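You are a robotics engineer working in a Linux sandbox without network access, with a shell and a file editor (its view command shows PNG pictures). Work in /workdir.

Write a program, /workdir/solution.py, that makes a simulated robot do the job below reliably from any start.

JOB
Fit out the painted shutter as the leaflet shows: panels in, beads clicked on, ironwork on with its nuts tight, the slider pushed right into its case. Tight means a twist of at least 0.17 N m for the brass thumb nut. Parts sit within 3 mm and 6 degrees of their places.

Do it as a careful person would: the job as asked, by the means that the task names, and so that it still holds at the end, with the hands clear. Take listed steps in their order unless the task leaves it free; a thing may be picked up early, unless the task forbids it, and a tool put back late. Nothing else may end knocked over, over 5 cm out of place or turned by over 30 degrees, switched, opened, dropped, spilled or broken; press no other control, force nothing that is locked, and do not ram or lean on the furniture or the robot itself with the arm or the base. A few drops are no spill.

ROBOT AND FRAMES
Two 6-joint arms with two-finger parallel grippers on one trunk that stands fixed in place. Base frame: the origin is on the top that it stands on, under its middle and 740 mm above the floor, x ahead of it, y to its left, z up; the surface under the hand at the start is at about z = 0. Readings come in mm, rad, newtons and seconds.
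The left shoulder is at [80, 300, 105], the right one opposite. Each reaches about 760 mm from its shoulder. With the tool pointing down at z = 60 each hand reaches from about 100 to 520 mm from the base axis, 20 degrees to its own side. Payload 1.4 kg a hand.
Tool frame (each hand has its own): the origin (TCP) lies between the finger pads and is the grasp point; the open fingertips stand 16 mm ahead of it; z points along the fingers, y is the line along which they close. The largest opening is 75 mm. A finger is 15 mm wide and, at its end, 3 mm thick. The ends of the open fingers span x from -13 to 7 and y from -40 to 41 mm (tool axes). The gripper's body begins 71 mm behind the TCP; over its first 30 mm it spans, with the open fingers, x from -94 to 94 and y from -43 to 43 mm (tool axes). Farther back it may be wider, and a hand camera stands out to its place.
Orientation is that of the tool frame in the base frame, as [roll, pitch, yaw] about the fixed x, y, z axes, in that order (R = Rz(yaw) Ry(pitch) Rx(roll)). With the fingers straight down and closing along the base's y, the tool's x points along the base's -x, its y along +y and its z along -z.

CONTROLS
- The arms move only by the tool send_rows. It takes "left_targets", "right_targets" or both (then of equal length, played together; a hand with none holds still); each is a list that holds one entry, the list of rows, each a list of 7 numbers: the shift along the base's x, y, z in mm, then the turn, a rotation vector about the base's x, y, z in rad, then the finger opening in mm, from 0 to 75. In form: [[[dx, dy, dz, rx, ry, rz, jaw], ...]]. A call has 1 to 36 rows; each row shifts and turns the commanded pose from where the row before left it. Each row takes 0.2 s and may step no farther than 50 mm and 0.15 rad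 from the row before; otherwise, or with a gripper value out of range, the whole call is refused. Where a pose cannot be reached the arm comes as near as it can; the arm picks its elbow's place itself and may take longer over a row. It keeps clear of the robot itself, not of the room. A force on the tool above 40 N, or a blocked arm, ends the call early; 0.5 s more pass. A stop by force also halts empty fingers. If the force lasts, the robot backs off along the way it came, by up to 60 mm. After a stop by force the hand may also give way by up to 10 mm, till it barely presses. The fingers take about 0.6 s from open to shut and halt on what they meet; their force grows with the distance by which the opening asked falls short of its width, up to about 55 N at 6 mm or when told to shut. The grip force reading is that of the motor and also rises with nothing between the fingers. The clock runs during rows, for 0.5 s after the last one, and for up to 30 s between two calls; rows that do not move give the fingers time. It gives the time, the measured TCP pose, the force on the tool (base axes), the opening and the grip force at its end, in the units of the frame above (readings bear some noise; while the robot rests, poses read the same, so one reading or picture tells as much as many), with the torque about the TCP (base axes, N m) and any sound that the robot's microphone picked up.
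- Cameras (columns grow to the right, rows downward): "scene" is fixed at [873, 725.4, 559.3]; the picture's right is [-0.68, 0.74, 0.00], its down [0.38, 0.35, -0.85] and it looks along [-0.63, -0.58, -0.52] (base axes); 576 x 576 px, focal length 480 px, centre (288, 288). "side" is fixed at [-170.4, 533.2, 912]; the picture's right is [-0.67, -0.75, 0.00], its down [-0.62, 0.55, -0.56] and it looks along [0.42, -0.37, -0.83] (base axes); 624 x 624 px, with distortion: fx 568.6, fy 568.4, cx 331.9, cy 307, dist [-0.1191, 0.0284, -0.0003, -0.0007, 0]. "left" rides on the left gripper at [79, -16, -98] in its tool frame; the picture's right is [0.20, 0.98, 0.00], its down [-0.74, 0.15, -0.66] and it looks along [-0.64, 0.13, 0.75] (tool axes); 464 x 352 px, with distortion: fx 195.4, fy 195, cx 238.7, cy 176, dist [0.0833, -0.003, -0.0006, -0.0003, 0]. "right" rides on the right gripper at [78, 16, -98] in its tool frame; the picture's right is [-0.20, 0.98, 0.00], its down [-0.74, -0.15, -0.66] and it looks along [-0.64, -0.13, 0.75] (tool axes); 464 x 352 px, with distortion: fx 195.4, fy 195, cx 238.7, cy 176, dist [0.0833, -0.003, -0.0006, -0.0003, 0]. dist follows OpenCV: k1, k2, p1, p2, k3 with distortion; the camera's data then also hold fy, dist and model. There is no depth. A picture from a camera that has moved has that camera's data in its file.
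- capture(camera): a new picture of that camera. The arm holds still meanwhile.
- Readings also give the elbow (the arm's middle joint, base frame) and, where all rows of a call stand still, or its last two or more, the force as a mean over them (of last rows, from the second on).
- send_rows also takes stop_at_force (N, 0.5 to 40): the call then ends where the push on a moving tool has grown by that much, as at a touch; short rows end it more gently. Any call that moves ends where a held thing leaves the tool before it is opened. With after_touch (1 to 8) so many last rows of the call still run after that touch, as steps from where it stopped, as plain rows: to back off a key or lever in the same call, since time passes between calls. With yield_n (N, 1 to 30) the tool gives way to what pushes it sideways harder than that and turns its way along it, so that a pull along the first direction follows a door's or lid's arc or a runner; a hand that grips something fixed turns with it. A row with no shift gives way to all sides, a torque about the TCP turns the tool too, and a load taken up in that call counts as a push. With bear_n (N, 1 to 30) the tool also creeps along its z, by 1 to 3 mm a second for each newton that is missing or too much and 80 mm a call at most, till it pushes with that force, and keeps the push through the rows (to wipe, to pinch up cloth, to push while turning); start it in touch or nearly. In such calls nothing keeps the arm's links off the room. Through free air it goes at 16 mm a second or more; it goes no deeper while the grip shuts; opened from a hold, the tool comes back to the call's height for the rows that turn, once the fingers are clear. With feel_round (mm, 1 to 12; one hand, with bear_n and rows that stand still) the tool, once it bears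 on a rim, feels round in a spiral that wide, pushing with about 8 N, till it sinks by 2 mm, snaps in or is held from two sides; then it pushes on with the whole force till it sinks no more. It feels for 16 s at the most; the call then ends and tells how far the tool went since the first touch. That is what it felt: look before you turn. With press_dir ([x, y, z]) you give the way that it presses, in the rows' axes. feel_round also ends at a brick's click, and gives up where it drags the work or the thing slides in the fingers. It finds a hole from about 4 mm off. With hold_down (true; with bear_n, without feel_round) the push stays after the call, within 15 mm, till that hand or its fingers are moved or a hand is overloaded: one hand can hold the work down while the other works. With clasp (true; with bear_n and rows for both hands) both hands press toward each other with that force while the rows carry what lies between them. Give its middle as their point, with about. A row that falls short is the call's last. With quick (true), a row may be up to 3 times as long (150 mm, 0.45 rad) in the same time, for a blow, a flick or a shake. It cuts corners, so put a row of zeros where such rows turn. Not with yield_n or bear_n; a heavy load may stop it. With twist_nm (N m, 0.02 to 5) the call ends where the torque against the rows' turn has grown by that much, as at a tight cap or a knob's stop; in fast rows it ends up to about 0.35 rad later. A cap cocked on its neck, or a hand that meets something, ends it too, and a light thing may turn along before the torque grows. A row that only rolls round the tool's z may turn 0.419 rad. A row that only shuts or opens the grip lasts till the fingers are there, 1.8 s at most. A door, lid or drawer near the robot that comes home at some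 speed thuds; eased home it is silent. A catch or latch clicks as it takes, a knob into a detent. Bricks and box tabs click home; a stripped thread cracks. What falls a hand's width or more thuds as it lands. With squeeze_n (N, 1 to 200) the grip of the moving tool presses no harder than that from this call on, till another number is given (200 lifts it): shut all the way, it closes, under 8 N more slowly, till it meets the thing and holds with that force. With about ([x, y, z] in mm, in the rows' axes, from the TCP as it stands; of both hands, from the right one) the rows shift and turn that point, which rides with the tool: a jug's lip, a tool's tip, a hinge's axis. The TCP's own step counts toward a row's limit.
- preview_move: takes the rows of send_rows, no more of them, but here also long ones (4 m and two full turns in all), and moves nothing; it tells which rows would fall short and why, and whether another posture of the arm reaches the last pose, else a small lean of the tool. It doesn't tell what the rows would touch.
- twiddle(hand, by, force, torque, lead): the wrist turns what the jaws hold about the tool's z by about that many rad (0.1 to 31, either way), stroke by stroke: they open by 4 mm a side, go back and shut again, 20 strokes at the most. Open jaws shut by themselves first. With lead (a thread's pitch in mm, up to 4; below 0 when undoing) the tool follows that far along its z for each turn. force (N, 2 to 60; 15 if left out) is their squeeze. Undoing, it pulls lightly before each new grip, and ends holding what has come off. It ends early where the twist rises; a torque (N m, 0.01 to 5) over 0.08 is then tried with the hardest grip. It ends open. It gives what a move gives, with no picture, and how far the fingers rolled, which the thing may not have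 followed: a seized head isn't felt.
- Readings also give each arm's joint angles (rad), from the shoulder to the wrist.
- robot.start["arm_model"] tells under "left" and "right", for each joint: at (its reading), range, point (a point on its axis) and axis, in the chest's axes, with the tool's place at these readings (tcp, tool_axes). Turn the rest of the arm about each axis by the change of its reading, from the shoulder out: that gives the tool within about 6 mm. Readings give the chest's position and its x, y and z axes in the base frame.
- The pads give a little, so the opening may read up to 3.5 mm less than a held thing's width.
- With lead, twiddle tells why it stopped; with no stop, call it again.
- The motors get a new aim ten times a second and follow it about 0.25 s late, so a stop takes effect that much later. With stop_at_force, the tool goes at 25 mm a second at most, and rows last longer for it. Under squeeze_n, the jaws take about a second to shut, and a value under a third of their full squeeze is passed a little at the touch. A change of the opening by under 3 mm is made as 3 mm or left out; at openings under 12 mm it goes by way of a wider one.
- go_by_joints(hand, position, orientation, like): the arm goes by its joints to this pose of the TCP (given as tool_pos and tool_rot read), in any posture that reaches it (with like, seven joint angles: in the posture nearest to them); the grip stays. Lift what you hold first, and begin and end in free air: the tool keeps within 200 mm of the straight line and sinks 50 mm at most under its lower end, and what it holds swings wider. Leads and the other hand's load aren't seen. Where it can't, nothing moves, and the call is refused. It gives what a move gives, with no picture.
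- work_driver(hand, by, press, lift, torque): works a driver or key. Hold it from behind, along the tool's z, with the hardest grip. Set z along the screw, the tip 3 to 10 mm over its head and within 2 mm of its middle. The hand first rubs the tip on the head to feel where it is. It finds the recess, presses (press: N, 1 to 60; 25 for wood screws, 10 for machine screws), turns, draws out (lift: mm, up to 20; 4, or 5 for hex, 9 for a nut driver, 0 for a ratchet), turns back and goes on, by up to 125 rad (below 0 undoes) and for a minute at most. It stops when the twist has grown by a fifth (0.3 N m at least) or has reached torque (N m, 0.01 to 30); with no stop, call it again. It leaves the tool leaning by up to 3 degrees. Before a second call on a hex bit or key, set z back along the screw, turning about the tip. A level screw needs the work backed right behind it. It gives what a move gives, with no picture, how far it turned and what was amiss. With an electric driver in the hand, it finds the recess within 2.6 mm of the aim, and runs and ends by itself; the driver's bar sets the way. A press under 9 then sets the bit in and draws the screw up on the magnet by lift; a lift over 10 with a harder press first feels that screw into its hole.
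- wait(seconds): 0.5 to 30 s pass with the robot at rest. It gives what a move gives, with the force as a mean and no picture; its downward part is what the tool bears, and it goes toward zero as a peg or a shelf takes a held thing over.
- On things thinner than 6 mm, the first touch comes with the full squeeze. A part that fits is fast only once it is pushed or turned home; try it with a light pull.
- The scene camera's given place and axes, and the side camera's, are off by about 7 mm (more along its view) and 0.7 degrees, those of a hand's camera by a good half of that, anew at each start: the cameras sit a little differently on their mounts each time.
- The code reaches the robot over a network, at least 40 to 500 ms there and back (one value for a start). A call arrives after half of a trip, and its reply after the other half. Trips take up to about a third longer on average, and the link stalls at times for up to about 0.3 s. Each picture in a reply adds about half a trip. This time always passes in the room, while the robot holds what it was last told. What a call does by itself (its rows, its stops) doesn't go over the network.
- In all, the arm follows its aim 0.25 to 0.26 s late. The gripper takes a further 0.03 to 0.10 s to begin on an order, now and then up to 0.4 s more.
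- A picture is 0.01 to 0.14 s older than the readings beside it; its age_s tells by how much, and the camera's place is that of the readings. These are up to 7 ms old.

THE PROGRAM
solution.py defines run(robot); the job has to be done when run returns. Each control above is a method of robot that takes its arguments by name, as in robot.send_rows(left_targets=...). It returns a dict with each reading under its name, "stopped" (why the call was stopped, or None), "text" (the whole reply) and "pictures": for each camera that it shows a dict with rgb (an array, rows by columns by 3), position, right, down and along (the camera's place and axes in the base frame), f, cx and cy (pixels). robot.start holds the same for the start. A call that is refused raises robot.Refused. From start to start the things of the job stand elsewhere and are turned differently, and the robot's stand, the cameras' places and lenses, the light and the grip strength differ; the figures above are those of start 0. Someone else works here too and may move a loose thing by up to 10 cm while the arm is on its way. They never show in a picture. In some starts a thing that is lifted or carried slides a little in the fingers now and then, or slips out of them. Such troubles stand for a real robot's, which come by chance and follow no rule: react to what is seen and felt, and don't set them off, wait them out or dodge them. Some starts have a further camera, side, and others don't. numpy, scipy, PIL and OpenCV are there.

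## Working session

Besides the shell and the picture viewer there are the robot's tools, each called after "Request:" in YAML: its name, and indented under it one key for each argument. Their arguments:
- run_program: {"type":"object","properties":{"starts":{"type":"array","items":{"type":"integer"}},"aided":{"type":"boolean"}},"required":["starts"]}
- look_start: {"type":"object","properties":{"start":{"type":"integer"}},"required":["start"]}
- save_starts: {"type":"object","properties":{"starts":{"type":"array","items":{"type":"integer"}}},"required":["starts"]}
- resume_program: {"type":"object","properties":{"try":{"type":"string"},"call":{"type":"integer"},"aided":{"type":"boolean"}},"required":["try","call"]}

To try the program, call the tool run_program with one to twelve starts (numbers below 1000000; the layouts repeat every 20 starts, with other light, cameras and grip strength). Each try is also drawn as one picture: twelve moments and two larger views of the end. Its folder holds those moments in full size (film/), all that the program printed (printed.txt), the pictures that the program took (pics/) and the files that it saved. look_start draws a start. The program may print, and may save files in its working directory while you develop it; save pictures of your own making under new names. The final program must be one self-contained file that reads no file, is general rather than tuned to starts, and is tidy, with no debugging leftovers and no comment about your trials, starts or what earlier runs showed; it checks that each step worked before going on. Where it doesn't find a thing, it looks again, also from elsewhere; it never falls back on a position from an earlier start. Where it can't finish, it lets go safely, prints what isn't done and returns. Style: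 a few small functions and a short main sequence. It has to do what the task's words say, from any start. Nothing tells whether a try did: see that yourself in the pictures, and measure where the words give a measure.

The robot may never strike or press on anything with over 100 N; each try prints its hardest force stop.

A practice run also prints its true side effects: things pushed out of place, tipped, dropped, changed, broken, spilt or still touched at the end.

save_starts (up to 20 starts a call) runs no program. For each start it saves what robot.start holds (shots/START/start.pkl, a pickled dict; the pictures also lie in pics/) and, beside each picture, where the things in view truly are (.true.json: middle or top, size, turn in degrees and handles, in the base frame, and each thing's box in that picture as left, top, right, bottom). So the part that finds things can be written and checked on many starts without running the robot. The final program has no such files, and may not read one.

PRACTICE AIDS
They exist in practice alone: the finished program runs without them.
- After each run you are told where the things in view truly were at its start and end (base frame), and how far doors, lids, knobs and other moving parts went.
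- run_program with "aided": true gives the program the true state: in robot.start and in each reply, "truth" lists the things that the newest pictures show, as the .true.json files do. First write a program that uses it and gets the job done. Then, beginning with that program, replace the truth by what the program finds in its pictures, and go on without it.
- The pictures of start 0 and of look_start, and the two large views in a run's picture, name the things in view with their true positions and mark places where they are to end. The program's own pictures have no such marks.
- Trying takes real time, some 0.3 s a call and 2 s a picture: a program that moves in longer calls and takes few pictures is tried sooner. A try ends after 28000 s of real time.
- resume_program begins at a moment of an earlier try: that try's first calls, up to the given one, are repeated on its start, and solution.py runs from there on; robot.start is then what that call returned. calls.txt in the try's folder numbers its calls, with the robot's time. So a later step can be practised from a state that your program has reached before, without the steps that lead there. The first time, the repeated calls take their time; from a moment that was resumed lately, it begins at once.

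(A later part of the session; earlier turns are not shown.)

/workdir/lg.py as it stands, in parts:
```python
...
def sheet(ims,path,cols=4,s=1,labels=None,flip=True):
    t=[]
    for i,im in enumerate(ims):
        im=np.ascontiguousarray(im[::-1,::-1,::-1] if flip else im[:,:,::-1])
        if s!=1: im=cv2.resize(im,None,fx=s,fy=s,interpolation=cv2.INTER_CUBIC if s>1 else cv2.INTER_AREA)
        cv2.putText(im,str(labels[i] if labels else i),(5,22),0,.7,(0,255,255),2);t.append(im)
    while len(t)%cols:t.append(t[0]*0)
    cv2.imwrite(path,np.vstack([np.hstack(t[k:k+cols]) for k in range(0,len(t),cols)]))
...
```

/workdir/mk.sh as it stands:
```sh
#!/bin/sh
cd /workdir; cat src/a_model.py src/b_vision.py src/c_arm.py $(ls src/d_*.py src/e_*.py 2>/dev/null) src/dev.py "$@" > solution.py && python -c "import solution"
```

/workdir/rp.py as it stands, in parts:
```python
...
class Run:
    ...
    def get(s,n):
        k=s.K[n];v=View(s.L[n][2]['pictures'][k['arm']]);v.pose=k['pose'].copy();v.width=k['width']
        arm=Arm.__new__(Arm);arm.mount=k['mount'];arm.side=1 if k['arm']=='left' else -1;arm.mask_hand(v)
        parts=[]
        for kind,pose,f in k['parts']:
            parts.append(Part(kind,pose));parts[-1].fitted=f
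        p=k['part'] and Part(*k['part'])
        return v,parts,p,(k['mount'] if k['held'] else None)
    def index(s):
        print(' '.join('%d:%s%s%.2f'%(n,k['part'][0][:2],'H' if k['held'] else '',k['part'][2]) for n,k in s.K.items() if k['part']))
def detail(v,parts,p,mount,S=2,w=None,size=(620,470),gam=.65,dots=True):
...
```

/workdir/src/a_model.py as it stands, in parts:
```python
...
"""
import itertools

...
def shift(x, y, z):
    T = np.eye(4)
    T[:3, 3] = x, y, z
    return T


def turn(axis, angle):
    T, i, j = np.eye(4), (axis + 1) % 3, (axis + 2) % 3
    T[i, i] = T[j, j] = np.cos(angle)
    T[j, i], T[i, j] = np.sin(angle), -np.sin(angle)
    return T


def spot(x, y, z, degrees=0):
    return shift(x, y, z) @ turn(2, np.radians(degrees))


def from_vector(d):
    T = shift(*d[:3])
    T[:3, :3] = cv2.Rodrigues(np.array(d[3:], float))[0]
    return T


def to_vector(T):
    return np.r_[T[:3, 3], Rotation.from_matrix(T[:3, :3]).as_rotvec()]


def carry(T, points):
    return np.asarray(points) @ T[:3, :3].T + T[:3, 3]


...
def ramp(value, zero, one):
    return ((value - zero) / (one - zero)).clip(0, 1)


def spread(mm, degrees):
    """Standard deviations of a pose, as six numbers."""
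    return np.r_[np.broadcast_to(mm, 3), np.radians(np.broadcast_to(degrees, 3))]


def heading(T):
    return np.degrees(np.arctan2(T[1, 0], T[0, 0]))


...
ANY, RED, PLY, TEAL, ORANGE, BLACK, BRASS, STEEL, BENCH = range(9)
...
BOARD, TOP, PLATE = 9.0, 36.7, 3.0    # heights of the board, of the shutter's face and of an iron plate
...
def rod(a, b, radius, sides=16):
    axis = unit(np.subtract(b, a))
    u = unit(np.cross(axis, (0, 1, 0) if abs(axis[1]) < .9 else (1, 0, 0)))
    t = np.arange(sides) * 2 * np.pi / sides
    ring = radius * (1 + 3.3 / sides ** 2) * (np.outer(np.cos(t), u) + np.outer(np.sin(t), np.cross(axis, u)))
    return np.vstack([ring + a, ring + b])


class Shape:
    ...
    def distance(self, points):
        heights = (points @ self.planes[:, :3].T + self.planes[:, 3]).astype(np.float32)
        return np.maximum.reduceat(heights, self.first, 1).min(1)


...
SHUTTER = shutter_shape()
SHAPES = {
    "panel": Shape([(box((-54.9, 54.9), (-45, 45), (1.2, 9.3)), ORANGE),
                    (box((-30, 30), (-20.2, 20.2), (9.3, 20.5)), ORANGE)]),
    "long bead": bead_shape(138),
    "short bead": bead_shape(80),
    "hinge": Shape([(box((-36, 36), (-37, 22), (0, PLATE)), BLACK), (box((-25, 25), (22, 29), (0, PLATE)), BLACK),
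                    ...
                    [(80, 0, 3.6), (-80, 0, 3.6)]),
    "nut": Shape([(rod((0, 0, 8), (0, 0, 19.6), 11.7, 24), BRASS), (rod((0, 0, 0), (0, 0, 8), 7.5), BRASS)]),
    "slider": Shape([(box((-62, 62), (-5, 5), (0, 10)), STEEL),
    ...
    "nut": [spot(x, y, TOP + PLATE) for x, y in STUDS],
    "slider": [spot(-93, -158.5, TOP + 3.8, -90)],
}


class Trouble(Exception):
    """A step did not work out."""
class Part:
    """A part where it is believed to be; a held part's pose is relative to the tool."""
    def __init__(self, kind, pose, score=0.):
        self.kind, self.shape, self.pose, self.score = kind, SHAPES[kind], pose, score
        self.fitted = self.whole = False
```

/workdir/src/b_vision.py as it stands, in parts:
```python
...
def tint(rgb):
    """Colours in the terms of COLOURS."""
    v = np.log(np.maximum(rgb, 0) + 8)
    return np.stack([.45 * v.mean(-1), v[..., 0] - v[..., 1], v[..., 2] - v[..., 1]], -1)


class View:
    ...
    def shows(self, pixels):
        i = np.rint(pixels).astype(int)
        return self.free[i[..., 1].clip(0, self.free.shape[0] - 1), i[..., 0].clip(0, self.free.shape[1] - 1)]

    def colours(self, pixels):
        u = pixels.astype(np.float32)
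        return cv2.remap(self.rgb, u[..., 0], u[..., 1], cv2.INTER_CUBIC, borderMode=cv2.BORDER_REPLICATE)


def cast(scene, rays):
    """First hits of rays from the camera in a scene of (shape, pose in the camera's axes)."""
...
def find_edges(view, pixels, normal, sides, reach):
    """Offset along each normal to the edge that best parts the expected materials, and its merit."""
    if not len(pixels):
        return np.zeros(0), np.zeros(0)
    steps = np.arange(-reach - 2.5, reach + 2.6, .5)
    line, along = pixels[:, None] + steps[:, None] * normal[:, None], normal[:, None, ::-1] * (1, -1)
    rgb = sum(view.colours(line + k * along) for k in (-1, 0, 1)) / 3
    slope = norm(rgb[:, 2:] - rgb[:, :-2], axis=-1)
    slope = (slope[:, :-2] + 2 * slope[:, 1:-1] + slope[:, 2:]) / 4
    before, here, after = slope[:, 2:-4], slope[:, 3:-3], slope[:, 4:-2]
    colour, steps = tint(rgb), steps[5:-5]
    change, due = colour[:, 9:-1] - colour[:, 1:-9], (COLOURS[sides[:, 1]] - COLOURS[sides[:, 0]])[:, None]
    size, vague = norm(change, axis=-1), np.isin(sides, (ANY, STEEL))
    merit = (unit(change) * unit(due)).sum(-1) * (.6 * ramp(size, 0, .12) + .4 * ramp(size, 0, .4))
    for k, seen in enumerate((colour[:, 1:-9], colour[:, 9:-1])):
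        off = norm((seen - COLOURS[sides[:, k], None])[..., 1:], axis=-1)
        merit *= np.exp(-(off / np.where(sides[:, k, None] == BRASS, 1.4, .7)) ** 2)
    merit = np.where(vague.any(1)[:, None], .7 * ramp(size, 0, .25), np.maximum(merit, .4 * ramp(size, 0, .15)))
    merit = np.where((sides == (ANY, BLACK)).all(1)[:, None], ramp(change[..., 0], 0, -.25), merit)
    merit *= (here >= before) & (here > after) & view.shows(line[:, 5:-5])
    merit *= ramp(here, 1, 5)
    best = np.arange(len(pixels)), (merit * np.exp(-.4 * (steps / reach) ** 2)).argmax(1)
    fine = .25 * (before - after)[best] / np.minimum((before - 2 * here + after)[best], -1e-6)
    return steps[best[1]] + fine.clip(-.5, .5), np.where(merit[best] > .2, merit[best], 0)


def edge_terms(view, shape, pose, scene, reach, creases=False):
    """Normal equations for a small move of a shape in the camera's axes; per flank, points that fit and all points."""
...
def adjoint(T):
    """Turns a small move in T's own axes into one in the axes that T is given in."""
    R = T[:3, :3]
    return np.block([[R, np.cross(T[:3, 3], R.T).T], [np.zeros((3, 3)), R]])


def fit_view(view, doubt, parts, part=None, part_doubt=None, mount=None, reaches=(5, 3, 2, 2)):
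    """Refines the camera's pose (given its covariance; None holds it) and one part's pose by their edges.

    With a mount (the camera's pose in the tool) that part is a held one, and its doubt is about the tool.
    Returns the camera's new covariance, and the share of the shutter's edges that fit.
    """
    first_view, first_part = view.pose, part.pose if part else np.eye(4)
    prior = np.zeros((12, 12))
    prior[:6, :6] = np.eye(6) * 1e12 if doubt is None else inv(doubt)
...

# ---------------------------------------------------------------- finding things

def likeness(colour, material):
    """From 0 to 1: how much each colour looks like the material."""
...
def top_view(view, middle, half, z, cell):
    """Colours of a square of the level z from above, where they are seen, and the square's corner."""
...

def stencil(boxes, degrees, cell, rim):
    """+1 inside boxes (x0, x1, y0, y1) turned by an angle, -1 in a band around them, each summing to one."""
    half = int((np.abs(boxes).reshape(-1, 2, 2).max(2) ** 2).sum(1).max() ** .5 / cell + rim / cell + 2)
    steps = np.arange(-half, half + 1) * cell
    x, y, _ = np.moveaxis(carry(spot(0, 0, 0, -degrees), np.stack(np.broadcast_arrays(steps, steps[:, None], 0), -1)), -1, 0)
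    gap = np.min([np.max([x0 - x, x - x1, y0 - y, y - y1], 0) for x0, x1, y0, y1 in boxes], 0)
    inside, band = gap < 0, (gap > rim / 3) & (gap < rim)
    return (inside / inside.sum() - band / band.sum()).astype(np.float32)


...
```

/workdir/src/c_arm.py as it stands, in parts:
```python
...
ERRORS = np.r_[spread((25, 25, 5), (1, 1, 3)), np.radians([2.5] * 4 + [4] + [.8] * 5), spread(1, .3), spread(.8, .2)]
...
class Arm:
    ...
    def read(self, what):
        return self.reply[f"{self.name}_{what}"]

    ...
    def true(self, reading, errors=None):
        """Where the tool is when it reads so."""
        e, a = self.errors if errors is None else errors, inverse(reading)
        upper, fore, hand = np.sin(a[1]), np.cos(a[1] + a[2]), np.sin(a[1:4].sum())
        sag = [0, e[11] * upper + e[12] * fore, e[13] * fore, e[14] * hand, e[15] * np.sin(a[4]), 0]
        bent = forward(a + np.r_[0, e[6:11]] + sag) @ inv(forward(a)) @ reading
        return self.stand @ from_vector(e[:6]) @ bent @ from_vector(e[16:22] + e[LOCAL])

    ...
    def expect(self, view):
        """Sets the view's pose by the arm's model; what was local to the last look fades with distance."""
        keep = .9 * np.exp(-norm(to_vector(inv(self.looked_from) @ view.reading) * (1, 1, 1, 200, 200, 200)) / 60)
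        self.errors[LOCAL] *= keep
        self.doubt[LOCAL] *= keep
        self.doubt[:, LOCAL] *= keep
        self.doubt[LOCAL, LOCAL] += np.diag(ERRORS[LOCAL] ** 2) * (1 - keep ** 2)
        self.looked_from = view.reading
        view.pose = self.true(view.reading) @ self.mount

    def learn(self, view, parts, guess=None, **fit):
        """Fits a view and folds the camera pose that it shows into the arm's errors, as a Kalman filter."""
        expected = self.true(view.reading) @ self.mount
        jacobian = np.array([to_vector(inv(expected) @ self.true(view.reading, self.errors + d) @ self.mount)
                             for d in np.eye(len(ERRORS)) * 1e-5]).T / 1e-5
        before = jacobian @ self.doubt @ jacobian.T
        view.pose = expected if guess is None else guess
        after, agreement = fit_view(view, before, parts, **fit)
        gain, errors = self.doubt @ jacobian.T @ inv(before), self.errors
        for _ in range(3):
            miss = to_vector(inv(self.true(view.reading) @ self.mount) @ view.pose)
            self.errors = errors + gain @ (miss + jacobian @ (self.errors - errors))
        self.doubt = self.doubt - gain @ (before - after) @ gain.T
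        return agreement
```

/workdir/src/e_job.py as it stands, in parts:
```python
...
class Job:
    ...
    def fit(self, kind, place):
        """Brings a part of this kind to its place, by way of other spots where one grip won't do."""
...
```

```bash
cd /workdir && cp -r src tmp/src_ctx4 && cat > tmp/ed1.py <<'EOF'
import re
a=open('src/a_model.py').read()
a=a.replace('"slider": [spot(-93, -158.5, TOP + 3.8, -90)],\n}\n','''"slider": [spot(-93, -150, TOP + 3.8, -90)],
}
TWO_WAY = ("panel", "long bead", "short bead", "handle", "nut")    # alike after half a turn
# The stances in which parts may lie besides upright, as degrees of roll about their x.
ROLLS = {"long bead": (90, -90, 180), "short bead": (90, -90, 180), "handle": (102,), "nut": (90, 180),
         "slider": (82, -82)}


def rolled(kind, degrees):
    return shift(*SHAPES[kind].middle) @ turn(0, np.radians(degrees)) @ shift(*-SHAPES[kind].middle)


def laid(kind, roll):
    """A part's pose when it is rolled so and touches the level 0."""
    corners = SHAPES[kind].corners
    return shift(0, 0, corners[:, 2].min() - carry(rolled(kind, roll), corners)[:, 2].min()) @ rolled(kind, roll)


def stance(kind, pose):
    """The roll of the stance that is nearest to a pose."""
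    return max((0, *ROLLS.get(kind, ())), key=lambda roll: (pose @ rolled(kind, -roll))[2, 2])


def variants(kind, pose):
    """The poses in which a part is the same as in this one."""
    turns = range(0, 360, 20) if kind == "nut" else (0, 180) if kind in TWO_WAY else [0]
    return [pose @ spot(0, 0, 0, degrees) for degrees in turns]


def nearest_alike(kind, pose, other):
    """Of the poses that look like this one, the nearest to another; a bead's groove is too faint to see."""
    alike = variants(kind, pose) + (variants(kind, pose @ rolled(kind, 180)) if "bead" in kind else [])
    return max(alike, key=lambda p: np.trace(p[:3, :3].T @ other[:3, :3]))
''')
a=a.replace('''        self.fitted = self.whole = False
''','''        self.fitted = self.whole = self.sure = self.studied = False

    def middle(self):
        return carry(self.pose, self.shape.middle)

    def level(self):
        return (self.pose @ rolled(self.kind, -stance(self.kind, self.pose)))[2, 2] > np.cos(.04)

    def overlaps(self, other):
        return any(p.shape.distance(carry(inv(p.pose) @ q.pose, .7 * q.shape.skin + .3 * q.shape.middle)).min() < 0
                   for p, q in ((self, other), (other, self)))
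''')
open('src/a_model.py','w').write(a)

b=open('src/b_vision.py').read()
i=b.index('def fit_view(');j=b.index('# ---------------------------------------------------------------- finding things')
b=b[:i]+'''def scene_of(view, parts):
    back = inv(view.pose)
    return [(SHUTTER, back)] + [(p.shape, back @ p.pose) for p in parts]


def fit_camera(view, expected, doubt, parts, reaches):
    """Refines a camera's pose by the edges of the shutter and of the fitted parts.

    Returns its new covariance and the share of the shutter's edges that fit.
    """
    prior, known = inv(doubt), [0] + [i + 1 for i, p in enumerate(parts) if p.fitted]
    for reach in reaches:
        scene = scene_of(view, parts)
        hs, bs, tallies = zip(*(edge_terms(view, *scene[i], scene, reach) for i in known))
        doubt = inv(prior + sum(hs))
        view.pose = view.pose @ from_vector(-doubt @ (sum(bs) + prior @ to_vector(inv(expected) @ view.pose)))
    return doubt, tallies[0][0].sum() / (tallies[0][1].sum() + 20)


def fit_part(views, part, others, doubt, reaches=(8, 5, 3, 2, 2), about=None):
    """Refines a part's pose by its edges and scores it. Its doubt is about its own origin, or about another pose."""
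    first = part.pose
    axes = adjoint(inv(shift(*first[:3, 3]) if about is None else about) @ first)
    prior = axes.T @ np.diag(doubt ** -2.) @ axes
    for reach in reaches:
        H, g, tally = prior.copy(), -prior @ to_vector(inv(first) @ part.pose), 0
        for view in views:
            scene = scene_of(view, others + [part])
            h, b, counts = edge_terms(view, *scene[-1], scene, reach, True)
            link = adjoint(scene[-1][1])
            H, g, tally = H + link.T @ h @ link, g + link.T @ b, tally + counts
        part.pose = part.pose @ from_vector(np.linalg.solve(H, g))
    good, count = tally
    part.score = good.sum() / (count.sum() + 3) * ((good + .5) / (count + .5))[:2].min() ** .5
    part.whole = count[:2].min() > 1.5
    return part


'''+b[j:]
i=b.index('def stencil(')
b=b[:i]+'''def stencil(solids, degrees, cell, rim):
    """+1 inside the plans of solids turned by an angle, -1 in a band around them, each summing to one."""
    half = int((norm(np.vstack(solids)[:, :2], axis=1).max() + rim) / cell + 2)
    x = np.arange(-half, half + 1) * cell
    hulls = [ConvexHull(carry(spot(0, 0, 0, degrees), corners)[:, :2]).equations for corners in solids]
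    gap = np.min([np.max([a * x + b * x[:, None] + c for a, b, c in hull], 0) for hull in hulls], 0)
    inside, band = gap < .5, (gap > rim / 3) & (gap < rim)
    return (inside / inside.sum() - band / band.sum()).astype(np.float32)


def best_matches(layers, angles, cell, rim, least, most):
    """Peaks (score, x, y, degrees) of the match between top views and their solids, best first."""
    scores = np.array([np.min([cv2.filter2D(image.astype(np.float32), -1, stencil(solids, a, cell, rim),
                                            borderType=cv2.BORDER_CONSTANT) for image, solids in layers], 0)
                       for a in angles])
    best = cv2.GaussianBlur(scores.max(0), (0, 0), 1)
    peaks = np.argwhere((best > least) & (best >= cv2.dilate(best, np.ones((13, 13)))))
    return sorted(((best[r, c], c * cell, r * cell, angles[scores[:, r, c].argmax()]) for r, c in peaks))[::-1][:most]


def shutter_match(views, middle, half, angles):
    """The pose of the red frame that best explains the views."""
    image = 0
    for view in views:
        colour, seen, corner = top_view(view, middle, half, TOP, 3)
        red = likeness(colour, RED)
        image = image + seen * (red - (1 - red) * ramp(colour[..., 2], -.2, -.3) * ramp(colour[..., 0], 1.9, 2.1))
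    found = best_matches([(image, [corners for corners, _ in SHUTTER.solids[:5]])], angles, 3, 24, 0, 1)
    if not found:
        raise Trouble("the shutter is not in view")
    _, x, y, degrees = found[0]
    return spot(corner[0] + x, corner[1] + y, 0, degrees)


def ground(points, parts=()):
    """Heights of what lies uppermost at some points."""
    eye = np.r_[points[:, :2].mean(0), 5000]
    scene = [(SHUTTER, shift(*-eye))] + [(p.shape, shift(*-eye) @ p.pose) for p in parts]
    return (1 - cast(scene, points * (1, 1, 0) - eye)[0].clip(max=1)) * eye[2]


def resting(shape, pose, parts):
    """The poses in which a shape may rest about there: level, and aslant where it lies across an edge."""
    middle, skin = carry(pose, shape.middle), carry(pose, shape.skin)
    under = ground(skin, parts)
    poses = [shift(0, 0, np.median(under) - skin[:, 2].min() + shape.corners[:, 2].min()) @ pose]
    if np.ptp(under) > 2:
        lift, a, b = linprog([1, 0, 0], -np.c_[np.ones(len(skin)), (skin - middle)[:, :2]], skin[:, 2] - under,
                             bounds=[(None, None), (-.5, .5), (-.5, .5)]).x
        poses.append(shift(*middle) @ from_vector([0, 0, lift, *np.arctan([b, -a]), 0]) @ shift(*-middle) @ pose)
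    return poses


def on_sight_line(view, seen, kind, degrees, roll, parts):
    """Resting poses of a part, so turned and rolled, whose middle the camera sees where it sees a point."""
    shape, sight = SHAPES[kind], view.pose[:3, 3] - seen
    for level in (5, 25, 45):
        pose = spot(0, 0, level, degrees) @ laid(kind, roll)
        middle = carry(pose, shape.middle)
        pose = shift(*seen + sight * (middle - seen)[2] / sight[2] - middle) @ pose
        for guess in resting(shape, pose, parts):
            higher = carry(guess, shape.middle)[2] - middle[2]
            if abs(higher) < 11:
                yield shift(*sight[:2] * higher / sight[2], 0) @ guess


def inside_score(views, part):
    """From 0 to 1: whether the part's body has its colour and enough of it is in view."""
    mix, score = np.random.default_rng(0), 1.
    for material in set(part.shape.materials) - {STEEL}:
        points = np.vstack([mix.dirichlet(np.full(len(corners), 1.5 / len(corners)), 60) @ corners
                            for corners, m in part.shape.solids if m == material])
        pixels = [view.pixels(carry(inv(view.pose) @ part.pose, points)) for view in views]
        seen = np.array([view.shows(u) for view, u in zip(views, pixels)])
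        like = np.array([likeness(tint(view.colours(u[None])[0]), material) for view, u in zip(views, pixels)])
        score *= ramp(seen.mean(1).max(), .1, .4) * ramp((like * seen).sum() / (seen.sum() + 1), .1, .6)
    return score


def refit(views, kind, pose, others):
    """A part that lies about there, fitted and scored. Only several views can tell its height and its slant."""
    part = Part(kind, pose)
    doubt = spread((8, 8, .4), (.3, .3, 8)) if part.level() else spread((8, 8, 2), (5, 5, 8))
    if kind == "nut":
        doubt[5] *= 3
    fit_part(views, part, others, doubt)
    if len(views) > 1:
        fit_part(views, part, others, spread(2, 3), (5, 3, 2, 2))
    part.score *= inside_score(views, part)
    return part


def examine(views, kind, pose, others):
    """The part that best fits the views, of those that lie about there in any of the ways that look much alike."""
    ways = {"hinge": [(degrees, 0) for degrees in (0, 90, 180, 270)], "case": [(0, 0), (180, 0)],
            "long bead": [(0, 0), (0, 90)], "short bead": [(0, 0), (0, 90)],
            "nut": [(0, 0), (0, 180)] + [(degrees, 90) for degrees in range(0, 360, 45)]}
    found, seen = [Part(kind, pose)], carry(pose, SHAPES[kind].middle)
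    for degrees, roll in ways.get(kind, [(0, stance(kind, pose))]):
        found += [refit(views, kind, guess, others)
                  for guess in on_sight_line(views[0], seen, kind, heading(pose) + degrees, roll, others)]
        if kind == "nut" and len(views) == 1 and not .25 < max(p.score for p in found) < .7:
            break
    return max(found, key=lambda p: p.score * (1 if p.pose[2, 2] > .998 else .93))


def plan_layers(view, kind, roll, middle, half, fitted):
    """For each material of a part: how much the view from above looks like it, and the part's low solids of it."""
    layers = []
    for material in set(SHAPES[kind].materials):
        solids = [carry(laid(kind, roll), corners) for corners, m in SHAPES[kind].solids if m == material]
        height = solids[0][:, 2].mean()
        colour, seen, _ = top_view(view.without(fitted, material), middle, half, BOARD + height + 1, 2)
        layers.append((likeness(colour, material) * seen, [c for c in solids if c[:, 2].mean() < height + 12]))
    return layers


def detect(view, kind, middle, half, fitted):
    """Loose parts of one kind that the view shows in a square, best first."""
    found = []
    for roll in (0, *ROLLS[kind]) if kind in ("handle", "slider") else [0]:
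        layers = plan_layers(view, kind, roll, middle, half, fitted)
        angles = range(0, 1 if kind == "nut" else 180 if kind in TWO_WAY and not roll else 360, 6)
        if min(image.sum() for image, _ in layers) > 20:
            poses = [spot(middle[0] - half + x, middle[1] - half + y, BOARD, degrees) @ laid(kind, roll)
                     for _, x, y, degrees in best_matches(layers, angles, 2, 12, .25, 3 if roll else 6)]
            found += [examine([view], kind, pose, fitted) for pose in poses if pose[0, 3] < 300]
    return sorted((p for p in found if p.pose[0, 3] < 260), key=lambda p: -p.score)


'''
b=b.replace('''    def colours(self, pixels):''','''    def without(self, parts, material):
        """A copy that does not show what these parts have of a material."""
        view, known = copy.copy(self), np.zeros(self.free.shape, np.uint8)
        for part in parts:
            for corners, m in part.shape.solids:
                points = carry(inv(self.pose) @ part.pose, corners)
                if m == material and points[:, 2].min() > 20:
                    cv2.fillConvexPoly(known, cv2.convexHull(np.rint(self.pixels(points)).astype(np.int32)), 1)
        view.free = self.free & (cv2.dilate(known, np.ones((3, 3))) == 0)
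        return view

    def colours(self, pixels):''')
open('src/b_vision.py','w').write(b)
a=open('src/a_model.py').read().replace('import itertools','import copy\nimport itertools');open('src/a_model.py','w').write(a)

c=open('src/c_arm.py').read()
i=c.index('    def learn(')
c=c[:i]+'''    def learn(self, view, parts, rough=False):
        """Fits a view and folds the camera pose that it shows into the arm's errors, as a Kalman filter.

        While the model is still rough, the fit starts from many poses. Returns how well the view fits.
        """
        expected = self.expect(view)
        jacobian = np.array([to_vector(inv(expected) @ self.true(view.reading, self.errors + d) @ self.mount)
                             for d in np.eye(len(ERRORS)) * 1e-5]).T / 1e-5
        before, reaches, fits = jacobian @ self.doubt @ jacobian.T, (14, 10, 7) * rough + (8, 5, 3, 2, 2), []
        for start in np.vstack([np.zeros(6), np.random.default_rng(0).multivariate_normal(np.zeros(6), before, 14 * rough)]):
            view.pose = expected @ from_vector(start)
            after, agreement = fit_camera(view, expected, before, parts, reaches)
            fits.append((agreement - .06 * start.any(), after, view.pose))
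            if agreement > .68:
                break
        agreement, after, view.pose = max(fits, key=lambda fit: fit[0])
        gain, errors = self.doubt @ jacobian.T @ inv(before), self.errors
        for _ in range(3):
            miss = to_vector(inv(self.true(view.reading) @ self.mount) @ view.pose)
            self.errors = errors + gain @ (miss + jacobian @ (self.errors - errors))
        self.doubt = self.doubt - gain @ (before - after) @ gain.T
        return agreement


'''
c=c.replace('''        view.pose = self.true(view.reading) @ self.mount

    def learn''','''        view.pose = self.true(view.reading) @ self.mount
        return view.pose

    def learn''')
open('src/c_arm.py','w').write(c)
EOF
python tmp/ed1.py && cat > t14.py <<'EOF'
from rp import *
def mm(T): return '('+' '.join('%.1f'%v for v in to_vector(T)*(1,1,1,57.3,57.3,57.3))+')'
r=Run(7,15);ims=[]
for ns in ((86,),(88,),(86,88),(102,),(118,),(120,),(118,120),(196,),(214,),(214,216),(234,),(234,246,258)):
    t=time.time();V=[r.get(n)[0] for n in ns];v,parts,p,m=r.get(ns[0]);parts=[q for q in parts if q.fitted]
    out=[]
    for d,roll in [(0,0),(0,180)]+[(d,90) for d in range(0,360,45)]:
        f=[refit(V,'nut',g,parts) for g in on_sight_line(v,p.middle(),'nut',d,roll,parts)]
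        out.append(max(f,key=lambda q:q.score))
    b=max(out,key=lambda q:q.score)
    print(ns,' '.join('%.2f'%q.score for q in out),mm(b.pose),'%.1fs'%(time.time()-t));ims.append(detail(v,parts,b,None,w=70,size=(300,260)))
lg.sheet(ims,'v/a.png',cols=6)
EOF
sed -i '/^def refit(r,n/,$d' rp.py; python t14.py
```

```text
(86,) 0.68 0.58 0.51 0.40 0.41 0.48 0.54 0.36 0.35 0.38 (8.6 -406.3 9.0 0.0 0.0 -0.8) 0.2s
(88,) 0.75 0.33 0.40 0.32 0.33 0.37 0.42 0.36 0.34 0.31 (7.6 -406.5 9.0 0.0 -0.0 3.5) 0.2s
(86, 88) 0.76 0.54 0.49 0.44 0.37 0.40 0.55 0.46 0.42 0.45 (8.1 -406.3 9.1 0.3 -1.3 5.4) 0.5s
(102,) 0.73 0.60 0.55 0.36 0.27 0.38 0.47 0.45 0.32 0.38 (-103.5 -367.8 9.0 0.0 -0.0 3.9) 0.1s
(118,) 0.58 0.36 0.42 0.42 0.45 0.31 0.45 0.53 0.32 0.52 (-89.2 -309.2 9.0 -0.0 0.0 5.5) 0.2s
(120,) 0.45 0.39 0.47 0.40 0.31 0.36 0.43 0.42 0.40 0.33 (-89.5 -297.2 20.4 89.9 -4.5 -4.5) 0.2s
(118, 120) 0.61 0.51 0.44 0.43 0.43 0.34 0.47 0.57 0.39 0.53 (-89.3 -310.3 10.8 -1.2 2.2 -1.3) 0.5s
(196,) 0.41 0.35 0.39 0.74 0.47 0.27 0.31 0.53 0.31 0.48 (-116.0 -72.4 51.7 82.5 42.5 42.5) 0.4s
(214,) 0.35 0.38 0.44 0.55 0.39 0.37 0.44 0.38 0.45 0.36 (-70.1 -34.0 48.1 84.7 36.0 36.0) 0.4s
(214, 216) 0.36 0.46 0.48 0.58 0.34 0.46 0.53 0.43 0.52 0.41 (-69.5 -33.9 48.7 86.0 34.9 34.1) 1.0s
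(234,) 0.43 0.47 0.51 0.44 0.46 0.67 0.35 0.40 0.36 0.35 (-69.7 -47.1 48.1 29.9 110.1 110.2) 0.4s
(234, 246, 258) 0.45 0.38 0.39 0.52 0.43 0.49 0.40 0.38 0.43 0.35 (-71.9 -27.9 47.1 91.1 42.3 25.2) 1.6s
```

View /workdir/v/a.png

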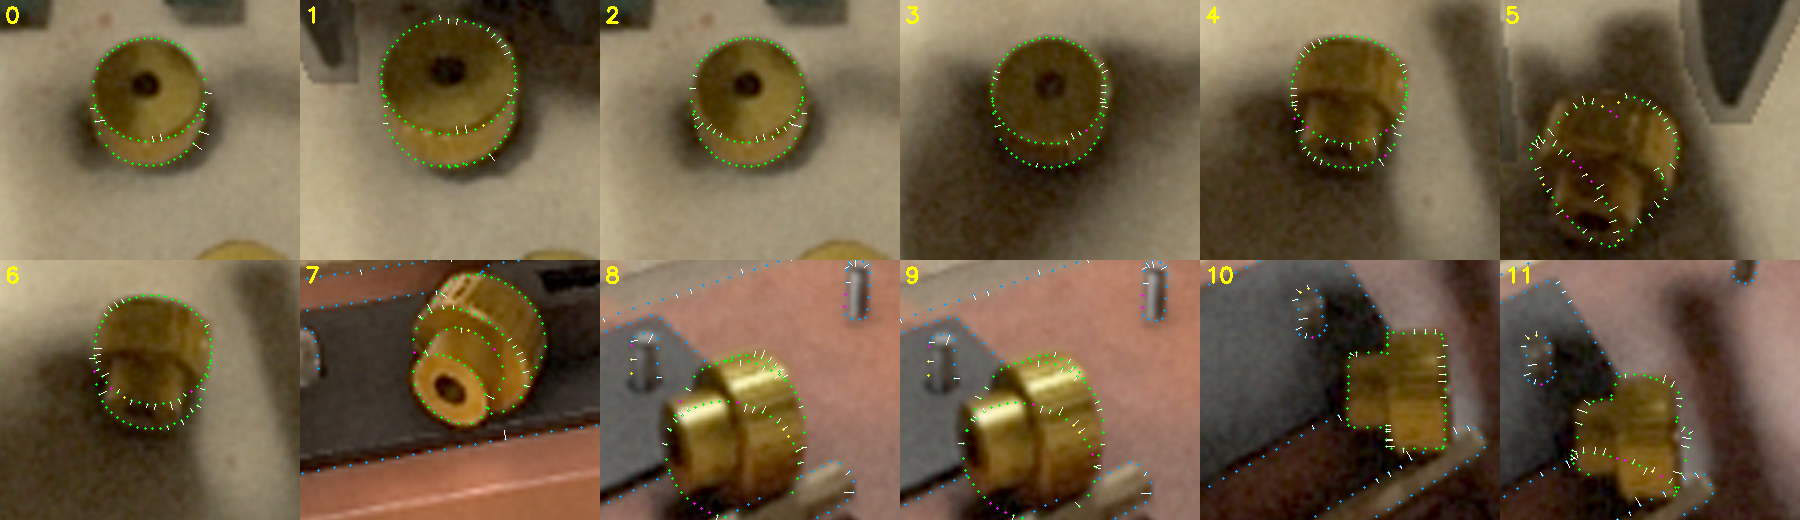

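```bash
cd /workdir && cat > tmp/ed2.py <<'EOF'
a=open('src/a_model.py').read()
a=a.replace('''(rod((0, 0, 0), (0, 0, 8), 7.5), BRASS)]),''','''(rod((0, 0, 0), (0, 0, 8), 7.5), BRASS),
                  (rod((0, 0, -.1), (0, 0, 19.7), 2.7, 12), ANY)]),''').replace('"nut": (90, 180)','"nut": (62, 90, 180)')
open('src/a_model.py','w').write(a)
b=open('src/b_vision.py').read()
b=b.replace("set(part.shape.materials) - {STEEL}","set(part.shape.materials) - {STEEL, ANY}").replace("in set(SHAPES[kind].materials):","in set(SHAPES[kind].materials) - {ANY}:")
b=b.replace("np.maximum(merit, .4 * ramp(size, 0, .15)))","np.maximum(merit, plain))").replace("    merit = np.where(vague.any(1)","    plain = np.where((sides == BRASS).sum(1, keepdims=True) == 1, .22, .4) * ramp(size, 0, .15)\n    merit = np.where(vague.any(1)")
b=b.replace('''    if kind == "nut":
        doubt[5] *= 3
    fit_part(views, part, others, doubt)
''','''    fit_part(views, part, others, doubt, (5, 3, 3, 2, 2) if kind == "nut" else (8, 5, 3, 2, 2))
''').replace("[(degrees, 90) for degrees in range(0, 360, 45)]","list(itertools.product(range(0, 360, 20), (62, 90)))")
open('src/b_vision.py','w').write(b)
EOF
python tmp/ed2.py; cat > t14.py <<'EOF'
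from rp import *
def mm(T): return '('+' '.join('%.1f'%v for v in to_vector(T)*(1,1,1,57.3,57.3,57.3))+')'
r=Run(7,15);ims=[]
for ns in ((86,),(88,),(86,88),(102,),(118,),(120,),(118,120),(196,),(214,),(214,216),(234,),(246,)):
    t=time.time();V=[r.get(n)[0] for n in ns];v,parts,p,m=r.get(ns[0]);parts=[q for q in parts if q.fitted]
    out=[]
    for roll in (0,180,62,90):
        f=[refit(V,'nut',g,parts) for d in (range(0,360,20) if roll%180 else [0]) for g in on_sight_line(v,p.middle(),'nut',d,roll,parts)]
        out.append(max(f,key=lambda q:q.score))
    b=max(out,key=lambda q:q.score)
    print(ns,' '.join('%.2f'%q.score for q in out),b.middle(),'%.0f %.0f'%(heading(b.pose),np.degrees(np.arccos(b.pose[2,2]))),'%.1fs'%(time.time()-t));ims.append(detail(v,parts,b,None,w=70,size=(300,260)))
lg.sheet(ims,'v/a.png',cols=6)
EOF
python t14.py
```

```text
(86,) 0.74 0.34 0.47 0.46 [   8.4 -406.2   18.8] 1 0 0.8s
(88,) 0.67 0.32 0.45 0.44 [   7.5 -406.5   18.8] 2 0 0.8s
(86, 88) 0.69 0.39 0.50 0.46 [   7.9 -406.5   19.2] 2 1 2.5s
(102,) 0.71 0.31 0.48 0.49 [-103.5 -367.8   18.8] 1 0 0.7s
(118,) 0.54 0.27 0.43 0.70 [ -89.5 -309.8   20.3] -153 90 0.8s
(120,) 0.39 0.30 0.35 0.57 [ -89.5 -309.7   20.3] -155 90 0.7s
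(118, 120) 0.53 0.37 0.42 0.66 [ -89.4 -310.    20.8] -153 90 2.4s
(196,) 0.39 0.34 0.49 0.74 [-107.9  -78.2   51.5] 54 90 1.8s
(214,) 0.33 0.38 0.45 0.55 [-62. -41.  48.] 39 90 1.8s
(214, 216) 0.36 0.42 0.43 0.52 [-62.3 -41.   48.8] 43 91 5.0s
(234,) 0.38 0.39 0.54 0.65 [-64.7 -38.8  48. ] 149 90 1.9s
(246,) 0.44 0.44 0.50 0.69 [-63.7 -37.2  48. ] 159 90 2.0s
```

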